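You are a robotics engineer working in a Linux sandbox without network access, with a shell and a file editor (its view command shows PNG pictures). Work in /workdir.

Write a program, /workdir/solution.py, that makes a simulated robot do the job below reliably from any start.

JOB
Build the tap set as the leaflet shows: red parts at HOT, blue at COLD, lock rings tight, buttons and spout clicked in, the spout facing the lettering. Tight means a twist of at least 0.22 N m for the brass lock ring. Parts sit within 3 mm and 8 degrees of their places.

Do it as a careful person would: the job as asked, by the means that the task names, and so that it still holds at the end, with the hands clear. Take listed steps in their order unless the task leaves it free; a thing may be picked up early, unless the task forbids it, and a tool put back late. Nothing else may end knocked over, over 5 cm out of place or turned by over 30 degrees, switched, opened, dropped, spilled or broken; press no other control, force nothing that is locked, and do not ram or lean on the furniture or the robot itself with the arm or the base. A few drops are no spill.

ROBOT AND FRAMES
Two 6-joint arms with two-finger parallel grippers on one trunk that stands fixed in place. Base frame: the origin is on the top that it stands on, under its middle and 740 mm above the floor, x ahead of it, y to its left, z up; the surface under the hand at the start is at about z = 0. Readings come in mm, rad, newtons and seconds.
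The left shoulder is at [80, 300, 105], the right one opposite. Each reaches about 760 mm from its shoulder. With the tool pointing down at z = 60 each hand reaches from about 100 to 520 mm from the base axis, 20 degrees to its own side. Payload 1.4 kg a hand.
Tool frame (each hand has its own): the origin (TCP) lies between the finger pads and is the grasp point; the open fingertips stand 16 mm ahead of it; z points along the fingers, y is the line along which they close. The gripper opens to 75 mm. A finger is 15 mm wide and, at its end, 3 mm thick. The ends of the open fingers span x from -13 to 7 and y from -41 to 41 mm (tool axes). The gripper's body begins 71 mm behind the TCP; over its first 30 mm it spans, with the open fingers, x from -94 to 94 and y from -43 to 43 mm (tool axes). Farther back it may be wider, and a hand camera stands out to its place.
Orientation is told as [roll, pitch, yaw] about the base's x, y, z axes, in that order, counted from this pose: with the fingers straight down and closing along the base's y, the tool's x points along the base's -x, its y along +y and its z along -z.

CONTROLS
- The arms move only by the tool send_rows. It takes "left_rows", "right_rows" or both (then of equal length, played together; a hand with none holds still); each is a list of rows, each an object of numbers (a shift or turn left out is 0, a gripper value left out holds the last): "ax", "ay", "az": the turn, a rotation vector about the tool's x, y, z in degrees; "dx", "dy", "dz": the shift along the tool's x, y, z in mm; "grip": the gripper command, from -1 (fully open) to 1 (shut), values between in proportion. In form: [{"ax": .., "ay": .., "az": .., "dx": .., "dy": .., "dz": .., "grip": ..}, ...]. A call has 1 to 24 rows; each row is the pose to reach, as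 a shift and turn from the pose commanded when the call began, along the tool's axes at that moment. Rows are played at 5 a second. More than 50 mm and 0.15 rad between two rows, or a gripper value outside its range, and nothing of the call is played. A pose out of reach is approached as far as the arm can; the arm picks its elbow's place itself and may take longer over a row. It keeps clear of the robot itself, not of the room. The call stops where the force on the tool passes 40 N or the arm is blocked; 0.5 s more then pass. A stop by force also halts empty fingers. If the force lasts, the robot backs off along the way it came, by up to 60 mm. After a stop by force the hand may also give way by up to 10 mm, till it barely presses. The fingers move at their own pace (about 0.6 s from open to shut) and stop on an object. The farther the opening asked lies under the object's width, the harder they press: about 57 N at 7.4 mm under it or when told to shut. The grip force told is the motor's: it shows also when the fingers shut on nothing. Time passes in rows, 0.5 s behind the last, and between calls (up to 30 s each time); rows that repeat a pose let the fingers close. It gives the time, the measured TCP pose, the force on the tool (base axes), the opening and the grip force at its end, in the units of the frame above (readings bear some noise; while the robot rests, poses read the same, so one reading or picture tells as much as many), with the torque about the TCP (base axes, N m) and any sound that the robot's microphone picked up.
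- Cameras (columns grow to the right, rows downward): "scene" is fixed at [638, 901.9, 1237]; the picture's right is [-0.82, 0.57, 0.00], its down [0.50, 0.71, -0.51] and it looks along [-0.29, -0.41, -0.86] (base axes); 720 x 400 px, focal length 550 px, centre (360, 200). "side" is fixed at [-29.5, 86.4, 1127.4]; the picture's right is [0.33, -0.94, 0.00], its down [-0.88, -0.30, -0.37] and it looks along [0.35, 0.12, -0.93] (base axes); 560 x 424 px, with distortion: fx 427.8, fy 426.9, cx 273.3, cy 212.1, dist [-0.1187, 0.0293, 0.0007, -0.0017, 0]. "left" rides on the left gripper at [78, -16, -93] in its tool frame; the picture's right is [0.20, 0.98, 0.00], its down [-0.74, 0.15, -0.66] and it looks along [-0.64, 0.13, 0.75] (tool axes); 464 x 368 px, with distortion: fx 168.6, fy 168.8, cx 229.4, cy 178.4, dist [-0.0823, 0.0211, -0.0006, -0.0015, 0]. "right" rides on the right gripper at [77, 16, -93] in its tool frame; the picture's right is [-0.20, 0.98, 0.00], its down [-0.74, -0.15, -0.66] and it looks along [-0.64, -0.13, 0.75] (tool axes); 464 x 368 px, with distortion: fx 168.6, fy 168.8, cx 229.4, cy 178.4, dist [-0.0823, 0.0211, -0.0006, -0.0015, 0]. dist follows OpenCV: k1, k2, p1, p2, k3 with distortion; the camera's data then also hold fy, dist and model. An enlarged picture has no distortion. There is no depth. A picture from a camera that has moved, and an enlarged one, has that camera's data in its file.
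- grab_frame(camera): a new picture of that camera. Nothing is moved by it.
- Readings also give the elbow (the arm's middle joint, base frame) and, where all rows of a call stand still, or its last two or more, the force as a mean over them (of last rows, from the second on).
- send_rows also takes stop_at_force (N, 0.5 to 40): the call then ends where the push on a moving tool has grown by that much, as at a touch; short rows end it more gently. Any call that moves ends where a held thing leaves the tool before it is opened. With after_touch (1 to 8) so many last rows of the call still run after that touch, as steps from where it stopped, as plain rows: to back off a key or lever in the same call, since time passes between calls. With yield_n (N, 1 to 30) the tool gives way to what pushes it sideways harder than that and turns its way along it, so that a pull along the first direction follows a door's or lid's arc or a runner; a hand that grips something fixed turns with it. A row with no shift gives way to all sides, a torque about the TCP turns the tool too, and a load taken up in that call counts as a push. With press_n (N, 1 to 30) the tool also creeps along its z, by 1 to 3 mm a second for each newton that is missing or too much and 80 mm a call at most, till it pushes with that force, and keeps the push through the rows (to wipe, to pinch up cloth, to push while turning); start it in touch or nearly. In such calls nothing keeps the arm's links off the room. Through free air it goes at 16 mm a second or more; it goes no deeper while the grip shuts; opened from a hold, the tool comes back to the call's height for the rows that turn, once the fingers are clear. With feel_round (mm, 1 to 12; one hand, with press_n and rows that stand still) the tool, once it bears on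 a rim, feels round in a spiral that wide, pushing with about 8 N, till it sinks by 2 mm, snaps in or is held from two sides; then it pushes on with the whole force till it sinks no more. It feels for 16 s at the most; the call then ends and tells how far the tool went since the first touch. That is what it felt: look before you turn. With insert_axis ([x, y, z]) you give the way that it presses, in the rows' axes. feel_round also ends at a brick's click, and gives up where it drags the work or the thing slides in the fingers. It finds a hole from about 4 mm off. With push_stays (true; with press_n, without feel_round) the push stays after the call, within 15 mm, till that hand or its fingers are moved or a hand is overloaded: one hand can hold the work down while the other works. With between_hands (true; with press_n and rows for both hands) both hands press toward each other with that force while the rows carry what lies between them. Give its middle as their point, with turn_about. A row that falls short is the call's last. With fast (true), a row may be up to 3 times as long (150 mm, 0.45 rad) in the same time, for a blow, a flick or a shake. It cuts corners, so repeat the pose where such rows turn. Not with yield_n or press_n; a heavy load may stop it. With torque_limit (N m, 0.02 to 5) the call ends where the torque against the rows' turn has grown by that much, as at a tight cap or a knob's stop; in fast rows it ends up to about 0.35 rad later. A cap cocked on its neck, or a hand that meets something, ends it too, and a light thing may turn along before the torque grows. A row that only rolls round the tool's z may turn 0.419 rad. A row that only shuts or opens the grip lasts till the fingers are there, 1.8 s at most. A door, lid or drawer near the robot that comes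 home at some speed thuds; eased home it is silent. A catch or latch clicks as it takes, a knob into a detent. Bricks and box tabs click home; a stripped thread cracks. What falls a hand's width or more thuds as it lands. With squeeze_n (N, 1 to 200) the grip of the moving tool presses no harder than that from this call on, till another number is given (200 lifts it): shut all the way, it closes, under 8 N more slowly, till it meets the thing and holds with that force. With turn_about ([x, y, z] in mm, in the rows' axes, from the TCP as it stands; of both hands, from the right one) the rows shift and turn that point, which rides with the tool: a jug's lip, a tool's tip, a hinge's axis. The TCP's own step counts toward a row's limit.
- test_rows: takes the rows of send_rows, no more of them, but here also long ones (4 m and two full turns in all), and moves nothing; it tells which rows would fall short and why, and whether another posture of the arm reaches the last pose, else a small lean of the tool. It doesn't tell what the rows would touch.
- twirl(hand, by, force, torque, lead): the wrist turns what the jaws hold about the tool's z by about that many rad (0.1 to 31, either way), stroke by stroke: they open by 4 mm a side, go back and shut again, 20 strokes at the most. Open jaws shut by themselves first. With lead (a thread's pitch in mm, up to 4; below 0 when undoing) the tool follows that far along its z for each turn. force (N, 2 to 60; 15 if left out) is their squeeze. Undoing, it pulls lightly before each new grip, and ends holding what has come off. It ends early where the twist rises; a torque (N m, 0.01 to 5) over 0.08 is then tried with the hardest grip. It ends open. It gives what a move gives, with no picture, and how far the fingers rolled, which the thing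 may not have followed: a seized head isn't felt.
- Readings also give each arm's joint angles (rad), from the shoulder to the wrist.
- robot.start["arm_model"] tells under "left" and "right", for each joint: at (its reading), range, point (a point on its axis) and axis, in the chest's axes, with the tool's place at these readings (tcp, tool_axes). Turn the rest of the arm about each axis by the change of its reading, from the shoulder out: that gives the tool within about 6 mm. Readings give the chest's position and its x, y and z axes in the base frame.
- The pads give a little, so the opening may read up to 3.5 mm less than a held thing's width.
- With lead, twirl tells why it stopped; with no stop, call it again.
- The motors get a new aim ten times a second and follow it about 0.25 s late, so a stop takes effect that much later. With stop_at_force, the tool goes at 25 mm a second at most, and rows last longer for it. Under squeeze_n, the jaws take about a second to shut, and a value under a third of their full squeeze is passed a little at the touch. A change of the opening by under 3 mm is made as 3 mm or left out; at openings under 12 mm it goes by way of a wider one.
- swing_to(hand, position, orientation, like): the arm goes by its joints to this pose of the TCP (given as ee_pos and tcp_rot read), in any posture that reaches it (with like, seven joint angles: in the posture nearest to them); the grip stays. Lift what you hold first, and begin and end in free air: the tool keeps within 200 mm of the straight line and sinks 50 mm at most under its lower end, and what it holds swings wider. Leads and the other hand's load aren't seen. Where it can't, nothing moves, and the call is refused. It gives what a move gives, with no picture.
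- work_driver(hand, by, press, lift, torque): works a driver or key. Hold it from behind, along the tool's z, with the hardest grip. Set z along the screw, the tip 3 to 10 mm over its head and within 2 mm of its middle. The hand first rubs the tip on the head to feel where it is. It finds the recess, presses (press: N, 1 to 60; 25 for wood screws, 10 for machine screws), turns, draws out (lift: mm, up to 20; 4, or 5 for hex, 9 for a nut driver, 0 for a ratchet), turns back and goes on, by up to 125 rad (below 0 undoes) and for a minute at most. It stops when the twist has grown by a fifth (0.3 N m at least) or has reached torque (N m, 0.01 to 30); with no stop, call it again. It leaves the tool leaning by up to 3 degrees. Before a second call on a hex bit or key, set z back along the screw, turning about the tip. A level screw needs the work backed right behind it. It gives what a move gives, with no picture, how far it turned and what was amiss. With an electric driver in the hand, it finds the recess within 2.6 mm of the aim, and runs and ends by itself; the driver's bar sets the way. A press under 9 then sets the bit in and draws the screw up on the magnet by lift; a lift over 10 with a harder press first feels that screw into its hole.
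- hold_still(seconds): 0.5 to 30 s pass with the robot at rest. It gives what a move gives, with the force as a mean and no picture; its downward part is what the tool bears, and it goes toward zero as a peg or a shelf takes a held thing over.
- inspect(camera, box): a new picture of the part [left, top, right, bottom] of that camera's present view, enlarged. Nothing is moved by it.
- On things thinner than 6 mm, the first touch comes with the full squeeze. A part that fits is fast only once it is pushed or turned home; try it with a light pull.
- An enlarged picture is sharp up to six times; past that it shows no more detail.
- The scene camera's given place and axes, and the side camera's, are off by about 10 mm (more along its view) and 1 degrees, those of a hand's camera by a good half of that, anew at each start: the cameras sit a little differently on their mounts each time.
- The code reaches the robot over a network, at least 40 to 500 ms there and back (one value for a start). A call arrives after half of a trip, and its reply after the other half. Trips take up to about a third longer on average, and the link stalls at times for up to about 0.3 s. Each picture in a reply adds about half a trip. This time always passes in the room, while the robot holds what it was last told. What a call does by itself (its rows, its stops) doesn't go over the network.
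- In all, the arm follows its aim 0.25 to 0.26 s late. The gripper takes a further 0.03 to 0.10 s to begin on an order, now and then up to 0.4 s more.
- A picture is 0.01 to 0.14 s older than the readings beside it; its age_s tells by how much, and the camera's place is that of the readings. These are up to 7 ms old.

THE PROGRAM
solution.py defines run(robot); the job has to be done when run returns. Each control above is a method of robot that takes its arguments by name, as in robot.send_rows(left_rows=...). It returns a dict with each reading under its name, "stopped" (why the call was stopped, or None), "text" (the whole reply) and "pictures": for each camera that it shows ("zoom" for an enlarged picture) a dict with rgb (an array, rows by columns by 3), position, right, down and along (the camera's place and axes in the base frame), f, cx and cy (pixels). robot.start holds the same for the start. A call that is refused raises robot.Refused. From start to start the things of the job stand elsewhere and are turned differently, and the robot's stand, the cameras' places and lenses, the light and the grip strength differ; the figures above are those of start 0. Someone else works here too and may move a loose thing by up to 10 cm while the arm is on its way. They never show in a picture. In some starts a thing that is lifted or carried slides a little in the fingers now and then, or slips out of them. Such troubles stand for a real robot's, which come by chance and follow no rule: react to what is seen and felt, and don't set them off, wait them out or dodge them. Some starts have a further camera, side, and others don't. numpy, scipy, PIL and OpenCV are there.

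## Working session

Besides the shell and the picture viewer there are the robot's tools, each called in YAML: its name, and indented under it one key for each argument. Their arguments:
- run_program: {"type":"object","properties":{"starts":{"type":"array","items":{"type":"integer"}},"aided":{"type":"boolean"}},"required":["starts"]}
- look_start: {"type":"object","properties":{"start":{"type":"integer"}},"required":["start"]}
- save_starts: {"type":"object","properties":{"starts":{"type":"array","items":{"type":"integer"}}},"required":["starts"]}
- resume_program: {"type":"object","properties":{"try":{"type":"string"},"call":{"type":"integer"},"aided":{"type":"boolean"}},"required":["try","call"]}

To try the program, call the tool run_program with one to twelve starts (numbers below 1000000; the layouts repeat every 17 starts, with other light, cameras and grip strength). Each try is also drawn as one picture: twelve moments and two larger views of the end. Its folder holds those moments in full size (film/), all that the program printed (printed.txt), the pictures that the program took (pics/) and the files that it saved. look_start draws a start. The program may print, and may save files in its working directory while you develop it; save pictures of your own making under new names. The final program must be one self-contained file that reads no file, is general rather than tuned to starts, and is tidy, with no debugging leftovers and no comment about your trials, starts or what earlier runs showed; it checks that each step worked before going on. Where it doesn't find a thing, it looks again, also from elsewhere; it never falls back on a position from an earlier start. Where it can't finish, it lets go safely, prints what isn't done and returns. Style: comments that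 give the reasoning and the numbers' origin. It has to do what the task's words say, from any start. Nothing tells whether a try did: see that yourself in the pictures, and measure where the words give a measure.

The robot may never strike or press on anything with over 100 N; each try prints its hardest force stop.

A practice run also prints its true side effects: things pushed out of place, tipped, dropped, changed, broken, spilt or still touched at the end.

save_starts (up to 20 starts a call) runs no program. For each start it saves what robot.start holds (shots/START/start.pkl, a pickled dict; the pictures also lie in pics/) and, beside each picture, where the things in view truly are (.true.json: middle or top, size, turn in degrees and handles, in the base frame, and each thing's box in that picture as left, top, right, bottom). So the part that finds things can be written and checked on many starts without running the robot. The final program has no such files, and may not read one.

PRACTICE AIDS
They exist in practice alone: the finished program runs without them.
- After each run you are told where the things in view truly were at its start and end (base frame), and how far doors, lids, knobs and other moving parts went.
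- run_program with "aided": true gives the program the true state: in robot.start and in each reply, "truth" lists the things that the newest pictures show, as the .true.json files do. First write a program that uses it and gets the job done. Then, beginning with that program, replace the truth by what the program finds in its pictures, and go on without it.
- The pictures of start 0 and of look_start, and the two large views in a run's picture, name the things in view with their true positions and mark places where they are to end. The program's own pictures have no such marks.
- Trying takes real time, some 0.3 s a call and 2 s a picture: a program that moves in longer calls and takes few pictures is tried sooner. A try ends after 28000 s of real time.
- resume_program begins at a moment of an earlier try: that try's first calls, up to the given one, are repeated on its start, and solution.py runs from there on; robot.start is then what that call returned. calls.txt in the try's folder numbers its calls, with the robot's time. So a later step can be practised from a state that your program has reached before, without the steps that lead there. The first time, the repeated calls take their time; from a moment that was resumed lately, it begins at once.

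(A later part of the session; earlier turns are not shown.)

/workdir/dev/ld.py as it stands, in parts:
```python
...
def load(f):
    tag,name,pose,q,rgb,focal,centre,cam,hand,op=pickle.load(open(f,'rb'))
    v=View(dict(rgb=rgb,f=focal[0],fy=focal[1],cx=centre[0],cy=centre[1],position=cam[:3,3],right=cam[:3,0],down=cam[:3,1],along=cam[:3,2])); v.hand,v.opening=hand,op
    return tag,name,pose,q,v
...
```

```bash
cd /workdir && grep -E "scan|spout|FOUND block" runs/052_start49/log.txt | awk '$1<=391' | cut -c1-120 | grep -v "score 0.[0-3]" | head -60; cat src/f_search.py; cat dev/mont.py
```

```text
 169 #17 scan right [ 121. -478.  294.] cpu 25
 180 #24 scan right [136.  49. 350.] cpu 28
 180 FOUND block [195.97  33.86  14.69]
 180 spout score 0.57
 180 #40 try spout 0.27 0.29 1.00 [267.  67.  62.]
 180 spout score 0.57
 180 #49 try spout 0.26 0.31 1.00 [271.  66.  52.]
 180 spout score 0.62
 180 #54 try spout 0.25 0.33 0.98 [274.  61.  51.]
 201 #55 scan right [ 261. -455.  311.] cpu 39
 201 spout score 0.50
 201 #61 try spout 0.11 0.41 1.00 [ 251. -373.   58.]
 216 #62 scan left [297. 354. 330.] cpu 43
 216 spout score 0.42
 216 #63 try spout 0.42 0.05 0.65 [277.  13.  -7.]
 216 spout score 0.40
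 216 spout score 0.41
 216 #77 try spout 0.17 0.00 0.63 [189. 222.  60.]
 216 spout score 0.41
 216 #81 try spout 0.17 0.00 0.95 [111. 113.  39.]
 216 spout score 0.41
 216 #84 try spout 0.18 0.00 0.99 [115. 151. 102.]
 216 spout score 0.43
 216 #88 try spout 0.18 0.52 0.78 [144. 180. -25.]
 241 #89 scan right [ 183. -361.  278.] cpu 55
 260 #96 scan right [ 206. -132.  296.] cpu 60
 260 spout score 0.41
 260 #97 try spout 0.44 0.24 1.00 [265.  47.  14.]
 260 spout score 0.62
 260 #103 try spout 0.23 0.56 0.97 [277. -41.  35.]
 260 spout score 0.61
 260 #106 try spout 0.26 0.48 1.00 [275. -41.  54.]
 260 spout score 0.59
 260 #110 try spout 0.26 0.60 0.97 [284. -37.  28.]
 279 #111 scan right [ 285. -501.  325.] cpu 71
 279 spout score 0.45
 279 #115 try spout 0.16 0.61 0.99 [ 188. -363.   15.]
 291 #118 scan right [ 250. -187.  278.] cpu 77
 291 spout score 0.45
 291 #119 try spout 0.28 0.24 0.94 [265.   9.   9.]
 291 spout score 0.48
 291 #121 try spout 0.14 0.00 0.63 [202.  60.  97.]
 291 spout score 0.59
 291 #124 try spout 0.31 0.56 0.90 [270.   1.   7.]
 291 spout score 0.55
 291 #126 try spout 0.30 0.67 1.00 [265. -33.  43.]
 291 spout score 0.45
 291 #131 try spout 0.20 0.12 0.67 [205.  46. 111.]
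 291 spout score 0.53
 291 #133 try spout 0.30 0.75 1.00 [265. -32.  42.]
 321 #134 scan right [ 260. -426.  299.] cpu 89
 321 spout score 0.40
 321 spout score 0.42
 321 #139 try spout 0.14 0.00 0.91 [  31. -668.   73.]
 336 #140 scan left [344. 149. 278.] cpu 95
 349 #141 scan left [176. 218. 313.] cpu 96
 349 spout score 0.45
 349 #142 try spout 0.39 0.73 0.96 [264.  34.  14.]
 349 spout score 0.60
 349 #145 try spout 0.29 0.29 1.00 [274.  42.  24.]
# ----------------------------------------------------------------------------------------------
# Telling things in pictures
# ----------------------------------------------------------------------------------------------

def climb(score, poses, about, spread):
    """The best poses, best first, that random steps lead to from these. The steps turn about a point of the
    shape and shrink from the given spread; score(poses, size) is told their size, from 1 down."""
    scores = score(poses, 1.0)
    for kept, size in ((400, 1.0), (300, 0.8), (150, 0.6), (80, 0.45), (40, 0.3), (20, 0.2), (10, 0.12)):
        steps = RANDOM.normal(size=(kept, 6000 // kept, 6)) * spread * size
        steps[:, 0] = 0
        tried = poses[np.argsort(-scores)[:kept], None] @ shift(*about) @ step(steps) @ shift(*-np.array(about))
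        scores = score(tried.reshape(-1, 4, 4), size).reshape(kept, -1)
        poses, scores = tried[np.arange(kept), scores.argmax(axis=1)], scores.max(axis=1)
    return poses[np.argsort(-scores)]


def deck_guesses(view):
    """Poses of the deck for any three brass patches that stand evenly in a row."""
    places, widths = blobs(view, coloured(view, BRASS) & (tones(view)[..., 0] > 0.6), DECK_HEIGHT + 7)
    places = places[(widths > 16) & (widths < 42) & (norm(places - view.eye, axis=1) < 600)]
    for (a, b), c, half in itertools.product(itertools.combinations(places, 2), places, (90, 270)):
        if abs(norm(a - b) - 2 * SEAT_PITCH) < 40 and norm(c - (a + b) / 2) < 12:
            yield shift(*((a + b + c) / 3 - 7 * UP)) @ turn('z', heading(b - a) + half)


def lettering(view, deck):
    """Above 0 if the lettering in front of the outer seats is red toward the deck's +y and blue toward its -y."""
    marks, total = grid((8, 1), (12, 1), (0, 1)) + [-44, 0, 0], 0
    for side in (1, -1):
        pixels = view.project(carry(deck @ shift(y=side * SEAT_PITCH), marks))
        red, blue = (np.sum(look_up(view, coloured(view, colour), pixels) * view.inside(pixels)) for colour in (RED, BLUE))
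        total += side * (red - blue)
    return total


def find_leaflet(covers, deck):
    """The leaflet stands behind the deck and is much lighter than the table: its pose and that contrast,
    from pairs of points just inside and outside its foot and the lower parts of its sides."""
    x, slope = np.linspace(-195, 195, 14), np.array([0, 0.575, 0.818])
    pairs = [((u, -96.5, 0) + 9 * slope, (u, -106, 0)) for u in x]
    pairs += [((side * 201, -96.5, 0) + up * slope, (side * 219, -96.5, 0) + up * slope) for side in (-1, 1) for up in (15, 30, 45, 60, 75, 90)]

    def score(poses, size):
        points, total = carry(poses, np.reshape(pairs, (-1, 3))), 0
        for cover in covers:
            pixels = cover.view.project(points)
            light, seen = look_up(cover.view, tones(cover.view)[..., 2], pixels), cover.shows(points, pixels)
            total += np.mean(np.clip(light[:, ::2] - light[:, 1::2], -0.3, 0.3) * seen[:, ::2] * seen[:, 1::2], axis=1)
        return total / len(covers)

    x, y, yaw = RANDOM.uniform([140, -450, -130], [480, 450, -50], (30000, 3)).T
    best = climb(score, shift(deck[0, 3] + x, deck[1, 3] + y) @ turn('z', yaw), (0, -96.5, 0), [25, 5, 0, 0, 0, 2.5])[0]
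    return best, score(best[None], 0)[0]


TUBE = np.concatenate([shift(z=[5, 14, 34, 47, 60, 73]), along_spout(np.arange(5, 145, 19)), along_spout(SPOUT_ARC) @ shift(z=[4, 10])])
TUBE_RADII = np.r_[8.9, 8.9, [10.5] * 12, 12, 12]


def spouts_on(view, ray, count=50000):
    """Poses of the spout with some part of its tube on this ray, lying flat or leaning on something."""
    yaws, rolls = RANDOM.uniform(0, 360, (2, count))
    rolls = np.where(np.arange(count) % 3, rolls, rolls // 180 * 180 + RANDOM.normal(0, 8, count))
    poses = turn('z', yaws) @ turn('x', RANDOM.normal(90, 14, count)) @ turn('z', rolls)
    points = carry(poses, TUBE[:, :3, 3])
    anchors = points[np.arange(count), RANDOM.integers(len(TUBE), size=count)]
    heights = anchors[:, 2] - points[..., 2].min(axis=1) + 9 + RANDOM.exponential(4, count)
    return shift(*(view.on_ray(ray, heights) - anchors).T) @ poses


def spouts_in(holder, count=3000):
    """Poses of the spout standing in one of the block's three holes."""
    holes = shift(y=RANDOM.choice([-68, 0, 68], count), z=HOLE_FLOOR) @ turn('z', RANDOM.uniform(0, 360, count))
    return holder @ holes @ step(RANDOM.normal(size=(count, 6)) * [3, 3, 1, 2, 2, 0])


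def find_spout(cover, heights, poses, spread=1.0):
    """The best poses of the spout near these, and the score of the first: edges along both sides of its
    tube, gold at both its ends, and none of it inside the table or another thing."""
    view = cover.view
    gold = coloured(view, GOLD).astype(np.float32)

    def score(poses, size):
        points = carry(poses, TUBE[:, :3, 3])
        scale = view.scale(np.median(points[:, 8], axis=0))
        sight = unit(points - view.eye)
        aside = np.cross(TUBE[:, :3, 2] @ np.swapaxes(poses[:, :3, :3], 1, 2), sight)
        one, other = (view.project(points + side * TUBE_RADII[:, None] * unit(aside)) for side in (1, -1))
        sectors, middles = np.round(heading(one - other) / 22.5).astype(int) % 8, (one + other) / 2
        maps, seen = edge_maps(view, int(min(3.5 * size * scale + 0.5, 12))), cover.shows(points, middles)
        a, b = look_up(view, maps, one, sectors), look_up(view, maps, other, sectors)
        colour = np.where(seen, look_up(view, cv2.GaussianBlur(gold, (0, 0), (2 + 3 * size) * scale), middles), 0.25)
        # Seen end-on, or with one leg behind the other, several places on the tube would claim the same pixels.
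        edges = np.mean(np.where(seen, (a + b + np.minimum(a, b)) / 3, 0.15) * norm(aside, axis=-1), axis=1)
        apart = np.clip(np.abs(np.sum(poses[:, :3, 1] * sight[:, 8], axis=1)) / 0.3, 0.5, 1)
        floors = heights.at(points, 0) * (np.arange(len(TUBE)) > 1)      # the spigot may stand in a hole
        free = points[..., 2] - floors - TUBE_RADII
        misplaced = 0.08 * np.clip(-free - 5, 0, 15).mean(axis=1) + 0.01 * np.maximum(free.min(axis=1) - 8, 0)
        return apart * (edges + 0.3 * colour[:, [0, 1, -2, -1]].mean(axis=1)) - 0.1 * colour[:, 3:-3].mean(axis=1) - misplaced

    poses = climb(score, poses, SPOUT.shape.middle, spread * np.array([4, 6, 4, 6, 4, 6]))
    return poses, score(poses[:1], 0.12)[0]


def refit_spout(cover, heights, guess, others):
    """The best fit of the spout within some 10 mm and 10 degrees of a guess."""
    about = shift(*SPOUT.shape.middle)
    poses = find_spout(cover, heights, guess @ about @ step(RANDOM.normal(size=(8000, 6)) * 5) @ inv(about), 0.6)[0]
    return finest(Fit(SPOUT.shape, pose, [cover.view], [4] * 6, (2, 1.2, 0.7, 0.4), others) for pose in poses[:3])


def find_resting(kind, rest, view, ray, level, others, span=21.0):
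    """The best fit of a thing that rests in this way on a surface, with its middle near this ray."""
    place = view.on_ray(ray, level + carry(rest, kind.shape.middle)[2])
    period = kind.period if abs(rest[2, 2]) > 0.99 else 360
    guesses = shift(*place[:2], level) @ turn('z', np.arange(0, period or 1, 6 if kind is BLOCK else 10)) @ rest
    stride = span / 14
    tilt = 1.0 if rest[2, 2] > 0.99 else 4.0
    return best_fit(kind.shape, guesses, grid((span, stride), (span, stride), (0, 1)), view, [3, 3, 3, tilt, tilt, 5], 0.8 * stride, others)
import sys,cv2,numpy as np,os
def mont(files,out,cols=3,w=464,flip=False,label=True):
    ims=[]
    for f in files:
        im=cv2.imread(f) if isinstance(f,str) else f
        if flip: im=im[::-1,::-1].copy()
        im=cv2.resize(im,(w,int(im.shape[0]*w/im.shape[1])),interpolation=cv2.INTER_AREA if im.shape[1]>w else cv2.INTER_CUBIC)
        if label and isinstance(f,str): cv2.putText(im,os.path.basename(f)[:-4],(3,12),0,0.42,(0,255,255),1)
        ims.append(im)
    H=max(i.shape[0] for i in ims)
    ims=[np.pad(i,((0,H-i.shape[0]),(0,0),(0,0))) for i in ims]
    while len(ims)%cols: ims.append(ims[0]*0)
    cv2.imwrite(out,np.vstack([np.hstack(ims[i:i+cols]) for i in range(0,len(ims),cols)]))
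if __name__=='__main__':
    a=sys.argv[1:]; flip=a[0]=='-f'
    if flip: a=a[1:]
    mont(a[2:],'/workdir/view/a.png',int(a[0]),int(a[1]),flip)
```

```bash
cd /workdir/runs/052_start49 && python3 ../../dev/mont.py 4 330 040_try.jpg 049_try.jpg 063_try.jpg 097_try.jpg 103_try.jpg 119_try.jpg 124_try.jpg 142_try.jpg; cat ../../src/b_shapes.py ../../src/b_things.py
```

```text
# ----------------------------------------------------------------------------------------------
# Shapes
# ----------------------------------------------------------------------------------------------

TABLE, CREAM, WOOD, BRASS, GOLD, CHROME, RED, BLUE, DARK = range(9)


class Shape:
    """A surface of quadrilaterals, made of skins. A skin is a stack of rings of corners, each ring
    counterclockwise seen from the next, with the material of each band between two rings."""

    def __init__(self, *skins):
        self.skins = skins
        quads, materials, ends, sides = [], [], [], []
        for rings, paint in skins:
            after = np.roll(rings, -1, axis=1)
            index = sum(map(len, quads)) + np.arange(rings[1:, :, 0].size).reshape(len(rings) - 1, -1)
            quads.append(np.stack([rings[:-1], after[:-1], after[1:], rings[1:]], axis=2).reshape(-1, 4, 3))
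            materials.append(np.repeat(np.broadcast_to(paint, len(index)), index.shape[1]))
            ends += [np.stack(pair, axis=2).reshape(-1, 2, 3) for pair in ((rings[1:-1], after[1:-1]), (rings[:-1], rings[1:]))]
            sides += [np.stack(pair, axis=2).reshape(-1, 2) for pair in ((index[:-1], index[1:]), (np.roll(index, 1, axis=1), index))]
        self.quads, self.materials, self.ends, self.sides = map(np.concatenate, (quads, materials, ends, sides))
        across = np.cross(self.quads[:, 2] - self.quads[:, 0], self.quads[:, 3] - self.quads[:, 1])
        self.areas, self.normals, self.middles = norm(across, axis=1) / 2, unit(across), self.quads.mean(axis=1)
        one, other = self.sides.T
        self.sharp = (angle(self.normals[one], self.normals[other]) > 28) | (self.materials[one] != self.materials[other])
        self.sharp &= (self.materials[one] != DARK) | (self.materials[other] != DARK)      # these creases do not show
        corners = self.quads.reshape(-1, 3)
        self.low, self.high = corners.min(axis=0), corners.max(axis=0)
        self.middle, self.radius = (self.low + self.high) / 2, norm(self.high - self.low) / 2

    def __add__(self, other):
        return Shape(*self.skins, *other.skins)

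    def moved(self, T):
        order = 1 if np.linalg.det(T) > 0 else -1
        return Shape(*((carry(T, rings[:, ::order]), paint) for rings, paint in self.skins))

    def facing(self, eye):
        return np.sum((eye - self.middles) * self.normals, axis=1) > 0

    def hides(self, eye, points):
        """Which points lie behind the surface, seen from the eye."""
        hidden = np.zeros(len(points), bool)
        rays = points - eye
        rays = rays - 0.6 * unit(rays)      # a point must not be hidden by the face that it lies on
        near = norm(np.cross(unit(rays), self.middle - eye), axis=1) < self.radius
        quads = self.quads[self.facing(eye)] - eye
        if near.any() and len(quads):
            # A ray meets a face where it is a sum of the rays to its corners with no negative share.
            walls = np.cross(np.roll(quads, -1, axis=1), quads)
            within = np.all(walls.astype(np.float32) @ rays[near].T.astype(np.float32) >= 0, axis=1)
            normals = self.normals[self.facing(eye)]
            behind = normals @ rays[near].T < np.sum(normals * quads.mean(axis=1), axis=1)[:, None]
            hidden[near] = np.any(within & behind, axis=0)
        return hidden

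    def edges(self, eye, spacing):
        """Marks on the outline and the creases in sight: the number of the edge and the place along it."""
        front = self.facing(eye)[self.sides]
        chosen = np.flatnonzero((front[:, 0] != front[:, 1]) | (front[:, 0] & self.sharp))
        a, b = np.moveaxis(self.ends[chosen], 1, 0)
        lengths = norm(np.cross(b - a, unit(a - eye)), axis=1)
        total = np.cumsum(lengths)
        places = np.arange(spacing / 2, total[-1], spacing)
        k = np.searchsorted(total, places)
        numbers, along = chosen[k], 1 - (total[k] - places) / lengths[k]
        seen = ~self.hides(eye, self.marks(numbers, along)[0])
        return numbers[seen], along[seen]

    def marks(self, numbers, along):
        a, b = np.moveaxis(self.ends[numbers], 1, 0)
        return a + (b - a) * along[:, None], unit(b - a)

    def scatter(self, count):
        """Points spread evenly over the surface, with the number of the face that each lies on."""
        total = np.cumsum(self.areas)
        faces = np.searchsorted(total, (np.arange(count) + 0.5) * total[-1] / count)
        u, v = (np.arange(count)[:, None] * [0.7549, 0.5698] % 1).T[..., None]      # an even 2-D sequence
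        a, b, c, d = np.moveaxis(self.quads[faces], 1, 0)
        return (a + (b - a) * u) * (1 - v) + (d + (c - d) * u) * v, faces


def lathe(outline, paint, corners=40):
    """A turned body, from its (radius, height) outline drawn upward on the outside."""
    a = np.arange(corners) * 2 * np.pi / corners
    r, z = np.array(outline, float).T[..., None]
    return Shape((np.stack([r * np.cos(a), r * np.sin(a), z + 0 * a], axis=-1), paint))


def prism(sections, paint):
    """A body with flat sides, from its (x from, x to, y from, y to, z) sections, closed at both ends."""
    rings = [[(x0, y0, z), (x1, y0, z), (x1, y1, z), (x0, y1, z)] for x0, x1, y0, y1, z in sections]
    caps = [np.tile(np.mean(ring, axis=0), (4, 1)) for ring in (rings[0], rings[-1])]
    return Shape((np.array([caps[0], *rings, caps[1]], float), paint))


def block(x0, x1, y0, y1, z0, z1, paint):
    return prism([(x0, x1, y0, y1, z0), (x0, x1, y0, y1, z1)], paint)
# The finger's sections from its root to its tip, for the finger on the +y side with its pad at y = 0.
FINGER = [(-92, 9, 3.2, 29, -66), (-92, 8.2, 2.8, 25, -58), (-62, 7.8, 2.5, 22.6, -55), (-25.8, 7.4, -0.4, 6.3, -15.2),
          (-7.1, 7.7, -0.4, 1.75, 9.7), (-4, 5.5, -0.4, 1.7, 11.7)]
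TIP = 14.0      # the fingers touch a table this far ahead of the TCP, a little beyond what is seen of them
HULL = [*FINGER[:2], *FINGER[3:5], (*FINGER[4][:4], TIP)]      # a finger as it meets things: the notch in its back gives no room
MIRROR = np.diag([1.0, -1.0, 1.0, 1.0])
BODY = block(-92, 12, -43, 43, -130, -68, DARK)
CAMERA = block(64, 100, -32, 32, -120, -82, DARK)
WRIST = block(-90, 2, -45, 45, -215, -130, DARK)
LIMB = lathe([(0, -50), (55, -50), (55, 300), (0, 300)], DARK, 12)


@functools.lru_cache(64)
def fingers(opening, sections=len(FINGER)):
    finger = prism(FINGER[-sections:], DARK).moved(shift(y=opening / 2))
    return finger + finger.moved(MIRROR)


def hand_parts(hand, opening):
    return [(fingers(round(opening, 1)), hand), (BODY, hand)]


# The deck's frame: the origin on its top at the middle seat, x away from the lettering, y toward HOT.
DECK_HEIGHT, SEAT_HEIGHT, SEAT_PITCH = 56.3, 13.0, 100.0
SEAT = lathe([(9.5, 0), (13.55, 0), (13.55, SEAT_HEIGHT), (9.5, SEAT_HEIGHT), (9.5, 0)], BRASS)
DECK = (block(-58.1, 49.5, -159.8, 159.8, -17.4, 0, CREAM) + block(-58.1, 49.5, -159.8, -142, -DECK_HEIGHT, -17.4, CREAM)
        + block(-58.1, 49.5, 142, 159.8, -DECK_HEIGHT, -17.4, CREAM)
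        + SEAT.moved(shift(y=-SEAT_PITCH)) + SEAT + SEAT.moved(shift(y=SEAT_PITCH)))


def valve_shape(colour):
    body = [(0, 0), (8.1, 0), (8.9, 0.8), (8.9, 7.9), (8.9, 22), (12.5, 22), (12.5, 25), (7, 25), (7, 31.9), (5, 34), (5, 44), (0, 44)]
    return (lathe(body, [colour] * 3 + [BRASS] * 4 + [colour] * 2 + [BRASS] * 2, 32)
            + prism([(-3.5, 3.5, -3.5, 3.5, 44), (-3.5, 3.5, -3.5, 3.5, 63.8), (-2.6, 2.6, -2.6, 2.6, 66.3)], BRASS)
            + lathe([(2.6, 66.3), (2.6, 75.2), (1.8, 76), (0, 76)], BRASS, 16))


def handle_shape():
    hub = [(5.3, 0), (10.2, 0), (10.2, 6.5), (14.8, 7.1), (16.9, 12.9), (16.7, 16.9), (14.6, 21.5), (9.3, 22.5), (5.4, 22.5)]
    hole = [[(-k, -k, z), (k, -k, z), (k, k, z), (-k, k, z)] for k, z in ((5.5, 22.5), (3.7, 22.5), (3.7, 1.2), (4.7, 0), (5.5, 0))]
    # The flat top mirrors other things than the shoulder round it, so it counts as another metal, with an edge.
    shape = lathe(hub, [GOLD] * 7 + [BRASS], 32) + Shape((np.array(hole, float), [BRASS] + [GOLD] * 3))
    arm = lathe([(3.9, 13), (5.6, 23.6), (5.2, 25.4), (4, 27), (2.2, 28), (0, 28.3)], CHROME, 16).moved(shift(z=14.2) @ turn('y', 90))
    return sum((arm.moved(turn('z', a)) for a in (0, 90, 180, 270)), shape)


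SPOUT_RISE, SPOUT_BEND, SPOUT_ARC = 81.7, 39.5, 148.3


def along_spout(degrees):
    """The frame on the spout's tube this far round its bend, with z along the tube."""
    return shift(x=-SPOUT_BEND, z=SPOUT_RISE) @ turn('y', -np.asarray(degrees, float)) @ shift(x=SPOUT_BEND)


def spout_shape():
    spigot = [(0, 0), (7.7, 0)] + [(8.9, z) for z in (1.2, 6.2, 7.8, 13.2, 14.8, 21)]      # with two rubber rings
    foot = lathe(spigot + [(16.3, 21), (16.3, 23), (10.5, 27), (10.5, SPOUT_RISE)], [BRASS] * 3 + [DARK, BRASS] * 2 + [CHROME] * 4, 24)
    bend = Shape((carry(along_spout(np.linspace(0, SPOUT_ARC, 15)), carry(turn('z', np.arange(24) * 15), [(10.5, 0, 0)])[:, 0]), CHROME))
    return foot + bend + lathe([(10.5, 0), (12, 0), (12, 14.3), (0, 14.3)], GOLD, 24).moved(along_spout(SPOUT_ARC))


def across(z, turns=36):
    """Pinches across a part's axis at this height: frames whose y is the line along which fingers close."""
    return shift(z=z) @ turn('z', np.arange(turns) * 360 / turns)


# The tool's poses in the part's frame before and after the fingers shut, their openings then, and a cost.
Grips = collections.namedtuple('Grips', 'before after openings widths costs')


class Kind:
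    """A kind of thing. Its frame has the origin in the middle of its underside, and z up as it is fitted.

    period: the turn about z after which it looks the same, 0 for a round one.
    pinches: where it can be taken, as (frames, width, cost).
    rests: the ways in which it lies still on a table, as (tilt about x, turn about its own z); the usual one first.
    over, home: its height above the deck while it is aimed, and once it is fitted.
    proud: how far above home it may stand when it has entered its seat but is not yet pushed in.
    """

    def __init__(self, name, shape, period, pinches=(), rests=((0, 0),), over=0.0, home=0.0, proud=2.5):
        self.name, self.shape, self.period, self.pinches = name, shape, period, pinches
        self.over, self.home, self.proud = over, home, proud
        self.rests = [self.grounded(turn('x', x) @ turn('z', z) @ shift(*-shape.middle)) for x, z in rests]
        self.turns = turn('z', np.arange(0, 360, period if 0 < period < 360 else 10))

    def grounded(self, pose):
        """This pose, raised or lowered till the thing touches the table."""
        return shift(z=-lowest(pose, self.shape.quads[:, 0])) @ pose

    def seen_resting(self, pose, eye, level):
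        """This pose, moved along the line of sight, which a picture tells least, till it rests at this level."""
        way = carry(pose, self.shape.middle) - eye
        return shift(*way * (level + self.grounded(pose)[2, 3] - pose[2, 3]) / way[2]) @ pose

    def falls(self):
        """For each whole degree of tilt at which the part may be let go on the table, the tilt at which it comes
        to rest: it rolls the way in which its weight sinks. The opening fingers may nudge it by 8 degrees."""
        tilts, corners = np.arange(181), self.shape.quads[:, 0] - cloud(self.shape, 1.2).mean(axis=0)
        heights, ends = -lowest(turn('x', tilts) @ turn('z', 45), corners), np.minimum(tilts + 8, 180)
        for _ in tilts:
            around = np.clip(ends + [[-1], [0], [1]], 0, 180)
            ends = around[heights[around].argmin(axis=0), tilts]
        return ends

    def grips(self):
        """All grips that take the part at a pinch and touch it nowhere else. The tips reach 2 to 11 mm past the
        pinch and may be 4 mm off its middle, to get at a part that is hemmed in; a deep bite in the middle is
        safest. As last resorts, the fingers open less, or one finger of the wide open hand draws a squat, round
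        part to the other."""
        pitch, bite, aside = np.array(list(itertools.product(np.arange(-180, 180, 7.5), (2, 5, 8, 11), (-4, 0, 4)))).T
        points, found = cloud(self.shape, self.shape.radius / 12), []
        heights, backs, outsides = np.array([(z, x, y) for x, _, _, y, z in HULL]).T
        for frames, width, cost in self.pinches:
            far = (75 - width) / 2 - 6
            styles = [(opening_for(width), 0, 0)]      # the opening, how far the part is drawn, and a cost
            styles += [(round(width + 9), 0, 25)] * (self.period == 0) + [(75, -far, 60), (75, far, 60)] * (self.period == 0 and far > 8)
            for frame in frames:
                tools = frame @ turn('y', -pitch) @ DOWN @ shift(x=aside, z=bite - TIP)
                x, y, z = np.moveaxis(carry(inv(tools), points), -1, 0)
                beside = (np.abs(y) > width / 2 + 1) & (np.abs(y) < opening_for(width) / 2 + np.interp(z, heights, outsides) + 2)
                fouled = beside & (z < TIP + 1) & (x < 10) & (x > np.interp(z, heights, backs) - 2) | (z < heights[0] + 6)
                free = ~fouled.any(axis=1)
                for opening, drawn, risk in styles:
                    found.append(np.broadcast_arrays(opening, width, drawn, (cost + risk + 2.5 * (11 - bite) + 7 * np.abs(aside))[free]) + (tools[free],))
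        openings, widths, drawn, costs, tools = map(np.concatenate, zip(*found))
        return Grips(tools @ shift(y=drawn), tools, openings, widths, costs)


ANY_WAY_UP = (0, 0), (90, 0), (180, 0)


def opening_for(width):
    return np.minimum(np.round(width + 16), 75)


# The valve's top pin ends 68 mm above the deck, so parts that go over it are aimed from a little higher.
RED_VALVE, BLUE_VALVE = VALVES = tuple(Kind(name + ' valve', valve_shape(colour), 90, [(across(56, 4), 7, 0), (across(61, 4), 7, 20)], ((0, 0), (80.3, 0), (101.2, 0)), over=24, home=-8.3)
                         for name, colour in (('red', RED), ('blue', BLUE)))
RING = Kind('lock ring', lathe([(16, 0), (17.8, 0), (18, 15), (17, 16), (7.6, 16), (7.6, 13), (14, 13), (14, 0), (16, 0)], BRASS), 0,
            [(across(9), 36, 0)], ANY_WAY_UP, over=76, home=9.2)
BELL = Kind('bell cover', lathe([(23, 0), (27, 0), (27, 2.9), (22.4, 5.9), (22.5, 22), (20.8, 27.5), (18.7, 32.3), (16.4, 35), (13.4, 36.7),
                                 (5.5, 38), (5.5, 35.5), (12, 34.5), (15, 32.8), (17, 30.5), (19.5, 24), (20, 0), (23, 0)], CHROME), 0, [(across(19), 45, 0), (across(1.5, 12), 54, 40)], ((0, 0), (103, 0), (180, 0)), over=76)
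HANDLE = Kind('cross handle', handle_shape(), 90, [(across(15.5, 4), 56.6, 0), (turn('z', 45) @ across(15.5, 4), 33.4, 20)], ((0, 0), (45, 45), (180, 0)), over=76, home=38)
RED_BUTTON, BLUE_BUTTON = BUTTONS = tuple(Kind(name + ' button', lathe([(0, 10), (2.7, 10), (2.7, 1), (3.7, 0), (8.5, 0), (8.5, 11), (7.2, 12.5), (0, 12.5)], colour, 32), 0,
                                [(across(8, 72), 17, 0)], ANY_WAY_UP, over=76, home=60, proud=4.5) for name, colour in (('red', RED), ('blue', BLUE)))
COLLAR = Kind('collar', lathe([(20, 0), (27, 0), (27, 8.9), (18.9, 14), (14.05, 14), (14.05, 0), (20, 0)], GOLD), 0, [(across(6.5), 54, 0)], ANY_WAY_UP, over=36)
SPOUT = Kind('spout', spout_shape(), 360,
             [(across(z, 24), 21, 0) for z in (55, 75)] + [(along_spout(a) @ across(0, 24), 21, a / 4) for a in range(15, 140, 20)],
             rests=((93, 0), (-93, 0)), over=26, home=-8, proud=14)
# Before it is pushed home, the spout stands a little higher and leans to its nozzle as far as the seat lets it.
LOOSE_SPOUT = shift(z=SPOUT.home + 12) @ turn('y', -3.6) @ shift(z=-11)
BLOCK = Kind('block', block(-35, 35, -100, 100, 0, 26, WOOD), 180)
HOLE_FLOOR = 5.0      # mm over the table, in the block's holes
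LEAFLET = Kind('leaflet', prism([(-210, 210, -96.5, 96, 0), (-210, 210, 90, 96.5, 265)], CREAM), 360)


class Thing:
    def __init__(self, kind, pose, fallen=False):
        self.kind, self.shape, self.pose, self.fallen, self.fitted = kind, kind.shape, pose, fallen, False

    @property
    def level(self):
        """The height of what it rests on."""
        return self.pose[2, 3] - self.kind.grounded(self.pose)[2, 3]

    @property
    def middle(self):
        return carry(self.pose, self.shape.middle)
```

View /workdir/view/a.png

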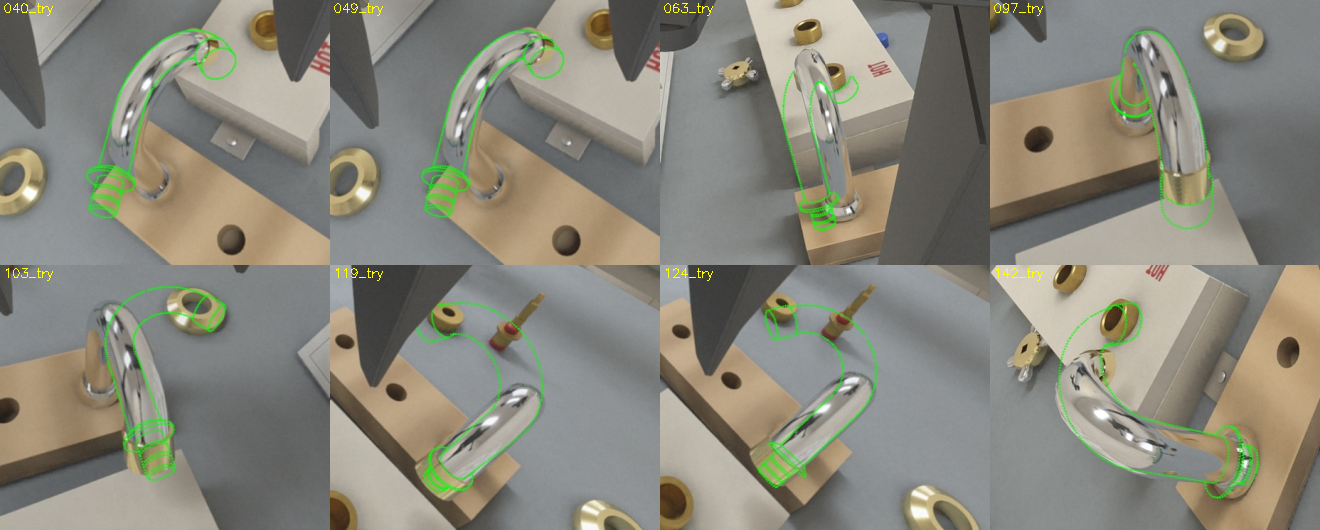

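```bash
cd /workdir && cat src/c_fit.py dev/ld.py; sed -n 1,51p src/d_colour.py; grep -E "scan|spout" runs/052_start49/log.txt | awk '$1<=391' | grep -A1 scan | cut -c1-80 | head -40
```

```text
# ----------------------------------------------------------------------------------------------
# Fitting a shape to the edges in pictures
# ----------------------------------------------------------------------------------------------

GOOD_FIT = 0.42      # the share of a shape's edges that a right fit finds is 0.5 to 0.8, a wrong one mostly under 0.35
RANDOM = np.random.default_rng(0)


def slopes(view):
    """The picture's change along its columns and rows, in lightness and two colour channels."""
    if not hasattr(view, 'slopes'):
        lab = cv2.cvtColor(view.rgb.astype(np.float32) / 255, cv2.COLOR_RGB2Lab)
        lab = cv2.GaussianBlur(lab, (0, 0), 0.9)
        view.slopes = [cv2.Sobel(lab, cv2.CV_32F, dx, 1 - dx, ksize=3) / 8 for dx in (1, 0)]
        view.grain = np.median(norm(view.slopes[0][::3, ::3], axis=-1))
    return view.slopes


def sample(image, pixels):
    flat = pixels.reshape(-1, 1, 2).astype(np.float32)
    parts = [cv2.remap(image, flat[k:k + 30000], None, cv2.INTER_LINEAR) for k in range(0, len(flat), 30000)]
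    return np.concatenate(parts).reshape(pixels.shape[:-1] + image.shape[2:])


def look_up(view, image, pixels, *layer):
    column, row = np.moveaxis(np.clip(np.round(pixels), 0, view.size - 1).astype(int), -1, 0)
    return image[(*layer, row, column)]


def contrast(view, pixels, normals):
    """From 0 to 1: how clearly an edge with this normal runs through these pixels (None: through each)."""
    gx, gy = (g if pixels is None else sample(g, pixels) for g in slopes(view))
    nx, ny = normals[..., :1], normals[..., 1:]
    across, along = (np.sqrt(np.einsum('...i,...i', g, g)) for g in (gx * nx + gy * ny, gy * nx - gx * ny))
    clear = np.maximum(across - along - 1.5 * view.grain, 0)
    return clear / (clear + 2.0), across      # 2 Lab units a pixel: a weak but plain edge


def in_sight(view, points, others):
    """Which points lie in the picture and behind none of the others, given as (shape, pose)."""
    seen = view.inside(view.project(points))
    for shape, pose in others:
        back = inv(pose)
        seen[seen] = ~shape.hides(carry(back, view.eye), carry(back, points[seen]))
    return seen


def edge_normals(view, points, tangents):
    pixels = view.project(points)
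    t = unit(view.project(points + 0.1 * tangents) - pixels)
    return pixels, np.stack([-t[..., 1], t[..., 0]], axis=-1)


class Marks:
    """A shape's edges as one view should show them, and the picture's edges near each of them."""

    def __init__(self, shape, pose, view, reach, others=()):
        self.view = view
        spacing = max(2.5 / view.scale(carry(pose, shape.middle)), shape.radius / 45)
        numbers, along = shape.edges(carry(inv(pose), view.eye), spacing)
        seen = in_sight(view, carry(pose, shape.marks(numbers, along)[0]), others)
        self.numbers, self.along, self.spacing = numbers[seen], along[seen], spacing
        self.points, tangents = shape.marks(self.numbers, self.along)
        world = carry(pose, self.points)
        self.pixels, self.normals = edge_normals(view, world, tangents @ pose[:3, :3].T)
        self.scale = view.focal[0] / ((world - view.eye) @ view.pose[:3, 2])      # pixels a millimetre
        self.spread = np.hypot(reach * self.scale, 0.6)[:, None]
        self.offsets = self.strength = np.zeros((0, 1))
        if seen.any():
            span = min(3 * self.spread.max(), 40.0)
            steps = np.arange(-span, span, 0.7)
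            clear, slope = contrast(view, self.pixels[:, None] + steps[:, None] * self.normals[:, None], self.normals[:, None])
            a, b, c = slope[:, :-2], slope[:, 1:-1], slope[:, 2:]
            self.offsets = steps[1:-1] + 0.7 * np.clip((a - c) / np.minimum(2 * (a - 2 * b + c), -1e-6), -0.5, 0.5)
            self.strength = np.where((b > a) & (b >= c), clear[:, 1:-1], 0)

    def moves(self, pose, points=None):
        """How far each mark crosses its edge, in pixels, when the shape takes this pose."""
        world = carry(pose, self.points if points is None else points)
        return np.sum((self.view.project(world) - self.pixels) * self.normals, axis=-1)

    def match(self, moves):
        """For each mark the mean offset of the edges near it, and from 0 to 1 how sure that match is."""
        weights = self.strength * np.exp(-0.5 * ((self.offsets - moves[:, None]) / self.spread) ** 2)
        total = weights.sum(axis=1)
        return (weights * self.offsets).sum(axis=1) / (total + 1e-9), total / (total + 0.15)

    @property
    def weights(self):
        # Marks within some 3 mm share their errors: 0.1 mm of the shape and 0.4 pixels of the picture.
        return min(self.spacing / 3, 1) / ((0.1 * self.scale) ** 2 + 0.4 ** 2)


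class Fit:
    """The pose in which a shape's edges lie on those of the pictures, near a guess.

    slack gives the guess's errors (3 mm and 3 degrees along the shape's own axes, or a 6 x 6 matrix of
    their inverse covariance); reaches the distances in mm over which edges are matched, pass by pass.
    """

    def __init__(self, shape, guess, views, slack, reaches=(1.5, 0.8, 0.4, 0.2), others=(), past_hand=True):
        prior = np.diag(1 / np.square(slack)) if np.ndim(slack) == 1 else slack
        nudges = np.array([step(v) for v in 0.05 * np.eye(6)])
        self.pose = guess
        for reach in reaches:
            self.marks = [Marks(shape, self.pose, view, reach, [*others, *view.own() * past_hand]) for view in views]
            jacobians = [m.moves(self.pose @ nudges).T / 0.05 for m in self.marks]
            x, back = np.zeros(6), gap(self.pose, guess)
            for _ in range(6):
                self.information, pull, hits = np.zeros((6, 6)), prior @ back, []
                for m, J in zip(self.marks, jacobians):
                    offsets, sure = m.match(J @ x)
                    weighted = J.T * sure * m.weights
                    self.information += weighted @ J
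                    pull += weighted @ offsets
                    hits.append(sure)
                x = np.linalg.solve(self.information + prior, pull)
            self.pose = self.pose @ step(x)
        hits = np.concatenate(hits)
        self.count, self.quality = len(hits), hits.sum() / (len(hits) + 5)
        self.errors = np.sqrt(np.diag(inv(self.information + prior)))


def finest(fits):
    return max(fits, key=lambda fit: fit.quality)


def edge_scores(shape, pose, offsets, view, tolerance, others=()):
    """For each shift of the pose (mm, base axes): the mean contrast within a tolerance (mm) of its edges."""
    scale = view.scale(carry(pose, shape.middle))
    points, tangents = shape.marks(*shape.edges(carry(inv(pose), view.eye), max(3 / scale, shape.radius / 20)))
    seen = in_sight(view, carry(pose, points), others)
    points = carry(pose, points[seen])
    normals = edge_normals(view, points, tangents[seen] @ pose[:3, :3].T)[1]
    sectors = np.round(heading(normals) / 22.5).astype(int) % 8
    pixels = view.project(points + offsets[:, None])
    values = look_up(view, edge_maps(view, int(min(tolerance * scale, 12))), pixels, sectors) * view.inside(pixels)
    return values.sum(axis=1) / (len(points) + 5)


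def best_fit(shape, guesses, offsets, view, slack, tolerance=0.8, others=(), tries=2):
    """The best of the fits that begin where the guesses, shifted by the offsets, meet the most edges."""
    found = []
    for guess in guesses:
        scores = edge_scores(shape, guess, offsets, view, tolerance, [*others, *view.own()])
        found.append((scores.max(), shift(*offsets[scores.argmax()]) @ guess))
    reaches = tolerance * np.array([1.6, 1.0, 0.6])
    starts = sorted(found, key=lambda pair: -pair[0])[:tries]
    return finest(Fit(shape, pose, [view], slack, (*reaches, 0.3, 0.2), others) for _, pose in starts)


def likeliest_fit(shape, guess, about, spread, view, others=()):
    """The best fit near a guess that may be off by a step of about this spread at the frame 'about'. Fits are
    begun at random, farther out if none is good; a pose that is less likely has to fit better."""
    to_shape = lever(inv(about) @ guess)
    slack, fits = inv(to_shape @ np.diag(spread) ** 2 @ to_shape.T), []

    def merit(fit):
        return fit.quality - 0.035 * norm(gap(about, fit.pose @ inv(guess) @ about) / spread)

    for width in (1.0, 2.0, 3.5):
        for size in np.linspace(0, width, int(20 + shape.radius)):
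            start = about @ step(RANDOM.normal(size=6) * spread * size) @ inv(about) @ guess
            fits.append(Fit(shape, start, [view], slack, shape.radius ** 0.5 * np.array([0.35, 0.2, 0.1, 0.05]), others))
        if max(fits, key=merit).quality > GOOD_FIT + 0.13:
            break
    return Fit(shape, max(fits, key=merit).pose, [view], slack, (0.5, 0.3, 0.2), others)


def edge_maps(view, radius):
    """For eight directions of an edge, the best contrast within this many pixels."""
    maps = view.__dict__.setdefault('edge_maps', {})
    if 0 not in maps:
        normals = turn('z', np.arange(8) * 22.5)[:, :2, 0].astype(np.float32)
        maps[0] = np.array([contrast(view, None, normal)[0] for normal in normals])
    if radius not in maps:
        disc = cv2.getStructuringElement(cv2.MORPH_ELLIPSE, (2 * radius + 1,) * 2)
        maps[radius] = np.array([cv2.dilate(m, disc) for m in maps[0]])
    return maps[radius]


def grid(*spans):
    """All combinations of the values from -extent to extent, for each (extent, spacing)."""
    return np.array(list(itertools.product(*(np.arange(-(e // s), e // s + 1) * s for e, s in spans))), float)
import sys,pickle,glob; sys.path.insert(0,'/workdir/dev'); sys.path.insert(0,'/workdir')
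from draw import *
def load(f):
    tag,name,pose,q,rgb,focal,centre,cam,hand,op=pickle.load(open(f,'rb'))
    v=View(dict(rgb=rgb,f=focal[0],fy=focal[1],cx=centre[0],cy=centre[1],position=cam[:3,3],right=cam[:3,0],down=cam[:3,1],along=cam[:3,2])); v.hand,v.opening=hand,op
    return tag,name,pose,q,v
K={k.name:k for k in (RED_VALVE,BLUE_VALVE,RING,BELL,HANDLE,RED_BUTTON,BLUE_BUTTON,COLLAR,SPOUT,BLOCK)}
K['leaflet']=LEAFLET
def load2(f):
    D=pickle.load(open(f,'rb')); v=View(D['view']); v.hand,v.opening=D['view']['hand'],D['view']['opening']
    D['standing']=[(POLE,np.eye(4)),(FOOT,shift(60,300)),(FOOT,shift(60,-300))]+[(K[n].shape,p) for n,p in D['things']]+[(DECK,D['deck'])]
    return D,v
class R0:
    def __init__(s,n): s.start=pickle.load(open(f'/workdir/shots/{n%17}/start.pkl','rb'))
def job(run,number):
    j=Fitter(R0(int(run.split('start')[1]))); D,v=load2(f'/workdir/runs/{run}/{number:03d}.pkl'); F=pickle.load(open(f'/workdir/runs/{run}/found.pkl','rb'))
    j.deck=D['deck']; j.choose(j.arms[int(j.deck[1,3]<0)])
    for a,e in zip(j.arms,F[2]): a.set_errors(e)
    j.things=[Thing(K[n],p) for n,p in D['things']]
    for t in j.things:
        g=gap(j.deck,t.pose); t.fitted=abs(g[0])<0.01 and min(abs(g[1]-y) for y in (-100,0,100))<0.01
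    return j,D,v
Arm.allows=lambda *a:True
# ----------------------------------------------------------------------------------------------
# Colours
# ----------------------------------------------------------------------------------------------

def tones(view):
    """Warmth (red against blue), greenness and lightness of each pixel. As logarithms, shade has no
    effect on the first two."""
    if not hasattr(view, 'tones'):
        r, g, b = np.moveaxis(np.log(cv2.GaussianBlur(view.rgb.astype(np.float32), (0, 0), 0.8) + 8), -1, 0)
        view.tones = np.stack([r - b, g - (r + b) / 2, (r + g + b) / 3], axis=-1)
    return view.tones


def coloured(view, material):
    """The pixels that may show this material. Warmth and greenness are about 1.0 and -0.4 for red, -0.8
    and -0.1 for blue, 0.8 and 0.2 for brass, 0.4 and 0.14 for gold, and near 0 for the table and chrome."""
    warm, green, _ = np.moveaxis(tones(view), -1, 0)
    if material == RED:
        return (warm > 0.35) & (green < -0.14)
    if material == BLUE:
        return warm < -0.45
    if material in (BRASS, GOLD):
        return (warm > 0.22) & (green > 0.12 * warm)
    return (warm > 0.3) & (np.abs(green) < 0.15) if material == WOOD else np.abs(warm) < 0.35


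def appearance(view, shape, pose, others):
    """How much of a shape's near side is in sight, and the share of the right colour on that one of its
    materials which has the least."""
    points, faces = shape.scatter(900)
    eye, materials = carry(inv(pose), view.eye), shape.materials[faces]
    near = (np.sum(unit(eye - points) * shape.normals[faces], axis=1) > 0.3) & ~shape.hides(eye, points)
    points = carry(pose, points)
    seen = near & in_sight(view, points, others)
    pixels = view.project(points)
    picks = [(m, seen & (materials == m)) for m in set(materials) - {DARK}]
    shares = [look_up(view, coloured(view, m), pixels[pick]).mean() for m, pick in picks if pick.sum() > 4]
    return seen.sum() / near.sum(), min(shares, default=0.0)


def blobs(view, mask, z):
    """The patches of a mask: their middles (base frame) if they lie at height z, and their widths in mm."""
    count, labels, stats, middles = cv2.connectedComponentsWithStats(mask.astype(np.uint8))
    keep = (stats[:, cv2.CC_STAT_AREA] >= 6) & (np.arange(count) > 0)
    if not keep.any():
        return np.zeros((0, 3)), np.zeros(0)
    places = view.at_height(middles[keep], z)
    depth = (places - view.eye) @ view.pose[:3, 2]
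    # Toward the picture's rim a pixel covers less of a thing than at its centre.
    areas = stats[keep, cv2.CC_STAT_AREA] * (depth / view.focal[0]) ** 2 * depth / norm(places - view.eye, axis=1)
    return places, np.sqrt(areas * 4 / np.pi)
 169 #17 scan right [ 121. -478.  294.] cpu 25
 169 spout score 0.32
 180 #24 scan right [136.  49. 350.] cpu 28
 180 spout score 0.38
--
 201 #55 scan right [ 261. -455.  311.] cpu 39
 201 spout score 0.20
--
 216 #62 scan left [297. 354. 330.] cpu 43
 216 spout score 0.42
--
 241 #89 scan right [ 183. -361.  278.] cpu 55
 241 spout score 0.20
--
 260 #96 scan right [ 206. -132.  296.] cpu 60
 260 spout score 0.41
--
 279 #111 scan right [ 285. -501.  325.] cpu 71
 279 spout score 0.33
--
 291 #118 scan right [ 250. -187.  278.] cpu 77
 291 spout score 0.45
--
 321 #134 scan right [ 260. -426.  299.] cpu 89
 321 spout score 0.20
--
 336 #140 scan left [344. 149. 278.] cpu 95
 336 spout score 0.19
 349 #141 scan left [176. 218. 313.] cpu 96
 349 spout score 0.45
--
 372 #152 scan right [ 176. -523.  314.] cpu 104
 372 spout score 0.20
--
 382 #156 scan right [ 362. -428.  284.] cpu 108
 382 spout score 0.20
 391 #157 scan right [  98. -266.  267.] cpu 110
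 391 spout score 0.45
```

```bash
cd /workdir && ls runs | grep -E "^0(4[0-9]|5)" | tr '\n' ' '; cat tru.py | head -30; python3 - <<'E'
import json,glob
for n in (5,9,15):
    f=glob.glob(f'/workdir/shots/{n}/**/*scene.true.json',recursive=True)
    for t in json.load(open(f[0])) if isinstance(json.load(open(f[0])),list) else json.load(open(f[0]))['things']:
        if t['name'] in('silver spout','valve block'): print(n,{k:v for k,v in t.items() if k!='box'})
E
```

```text
040_start1 040_start12 040_start15 040_start2 040_start3 040_start5 040_start6 040_start7 040_start8 041_start15 042_start14 042_start2 043_start0 043_start13 043_start3 043_start7 044_start0 044_start10 044_start12 044_start2 045_start15 045_start17 045_start20 045_start21 045_start22 045_start26 045_start28 045_start6 046_start1004 047_start0 048_start15 048_start17 048_start23 048_start32 048_start34 048_start37 048_start45 048_start62 049_start15 050_start0 051_start15 052_start49 052_start51 052_start54 052_start66 052_start68 052_start79 import json,glob,pickle
def truth(s):
    out=[]
    for c in ['scene','side','left','right']:
        try: t=json.load(open(f'/workdir/shots/{s}/pics/000_{c}.true.json'))['things']
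        except FileNotFoundError: continue
        for x in t:
            if not any(y['name']==x['name'] and y['centre']==x['centre'] for y in out): out.append(x)
    return sorted(out,key=lambda x:x['name'])
5 {'name': 'silver spout', 'centre': [361.0, -78.0, 72.0], 'size': [33.0, 108.0, 133.0], 'yaw': -10.0, 'tilt': 2, 'foot_top_z': [3.0, 140.0]}
5 {'name': 'valve block', 'centre': [304.0, -27.0, 13.0], 'size': [70.0, 200.0, 26.0], 'yaw': -100.0, 'tilt': 0, 'foot_top_z': [0.0, 26.0]}
9 {'name': 'silver spout', 'centre': [403.0, -6.0, 72.0], 'size': [33.0, 108.0, 133.0], 'yaw': 2.0, 'tilt': 2, 'foot_top_z': [3.0, 140.0]}
9 {'name': 'valve block', 'centre': [337.0, 31.0, 13.0], 'size': [70.0, 200.0, 26.0], 'yaw': -88.0, 'tilt': 0, 'foot_top_z': [0.0, 26.0]}
15 {'name': 'silver spout', 'centre': [262.0, -9.0, 72.0], 'size': [33.0, 108.0, 133.0], 'yaw': -2.0, 'tilt': 2, 'foot_top_z': [3.0, 140.0]}
15 {'name': 'valve block', 'centre': [199.0, 33.0, 13.0], 'size': [70.0, 200.0, 26.0], 'yaw': -92.0, 'tilt': 0, 'foot_top_z': [0.0, 26.0]}
```

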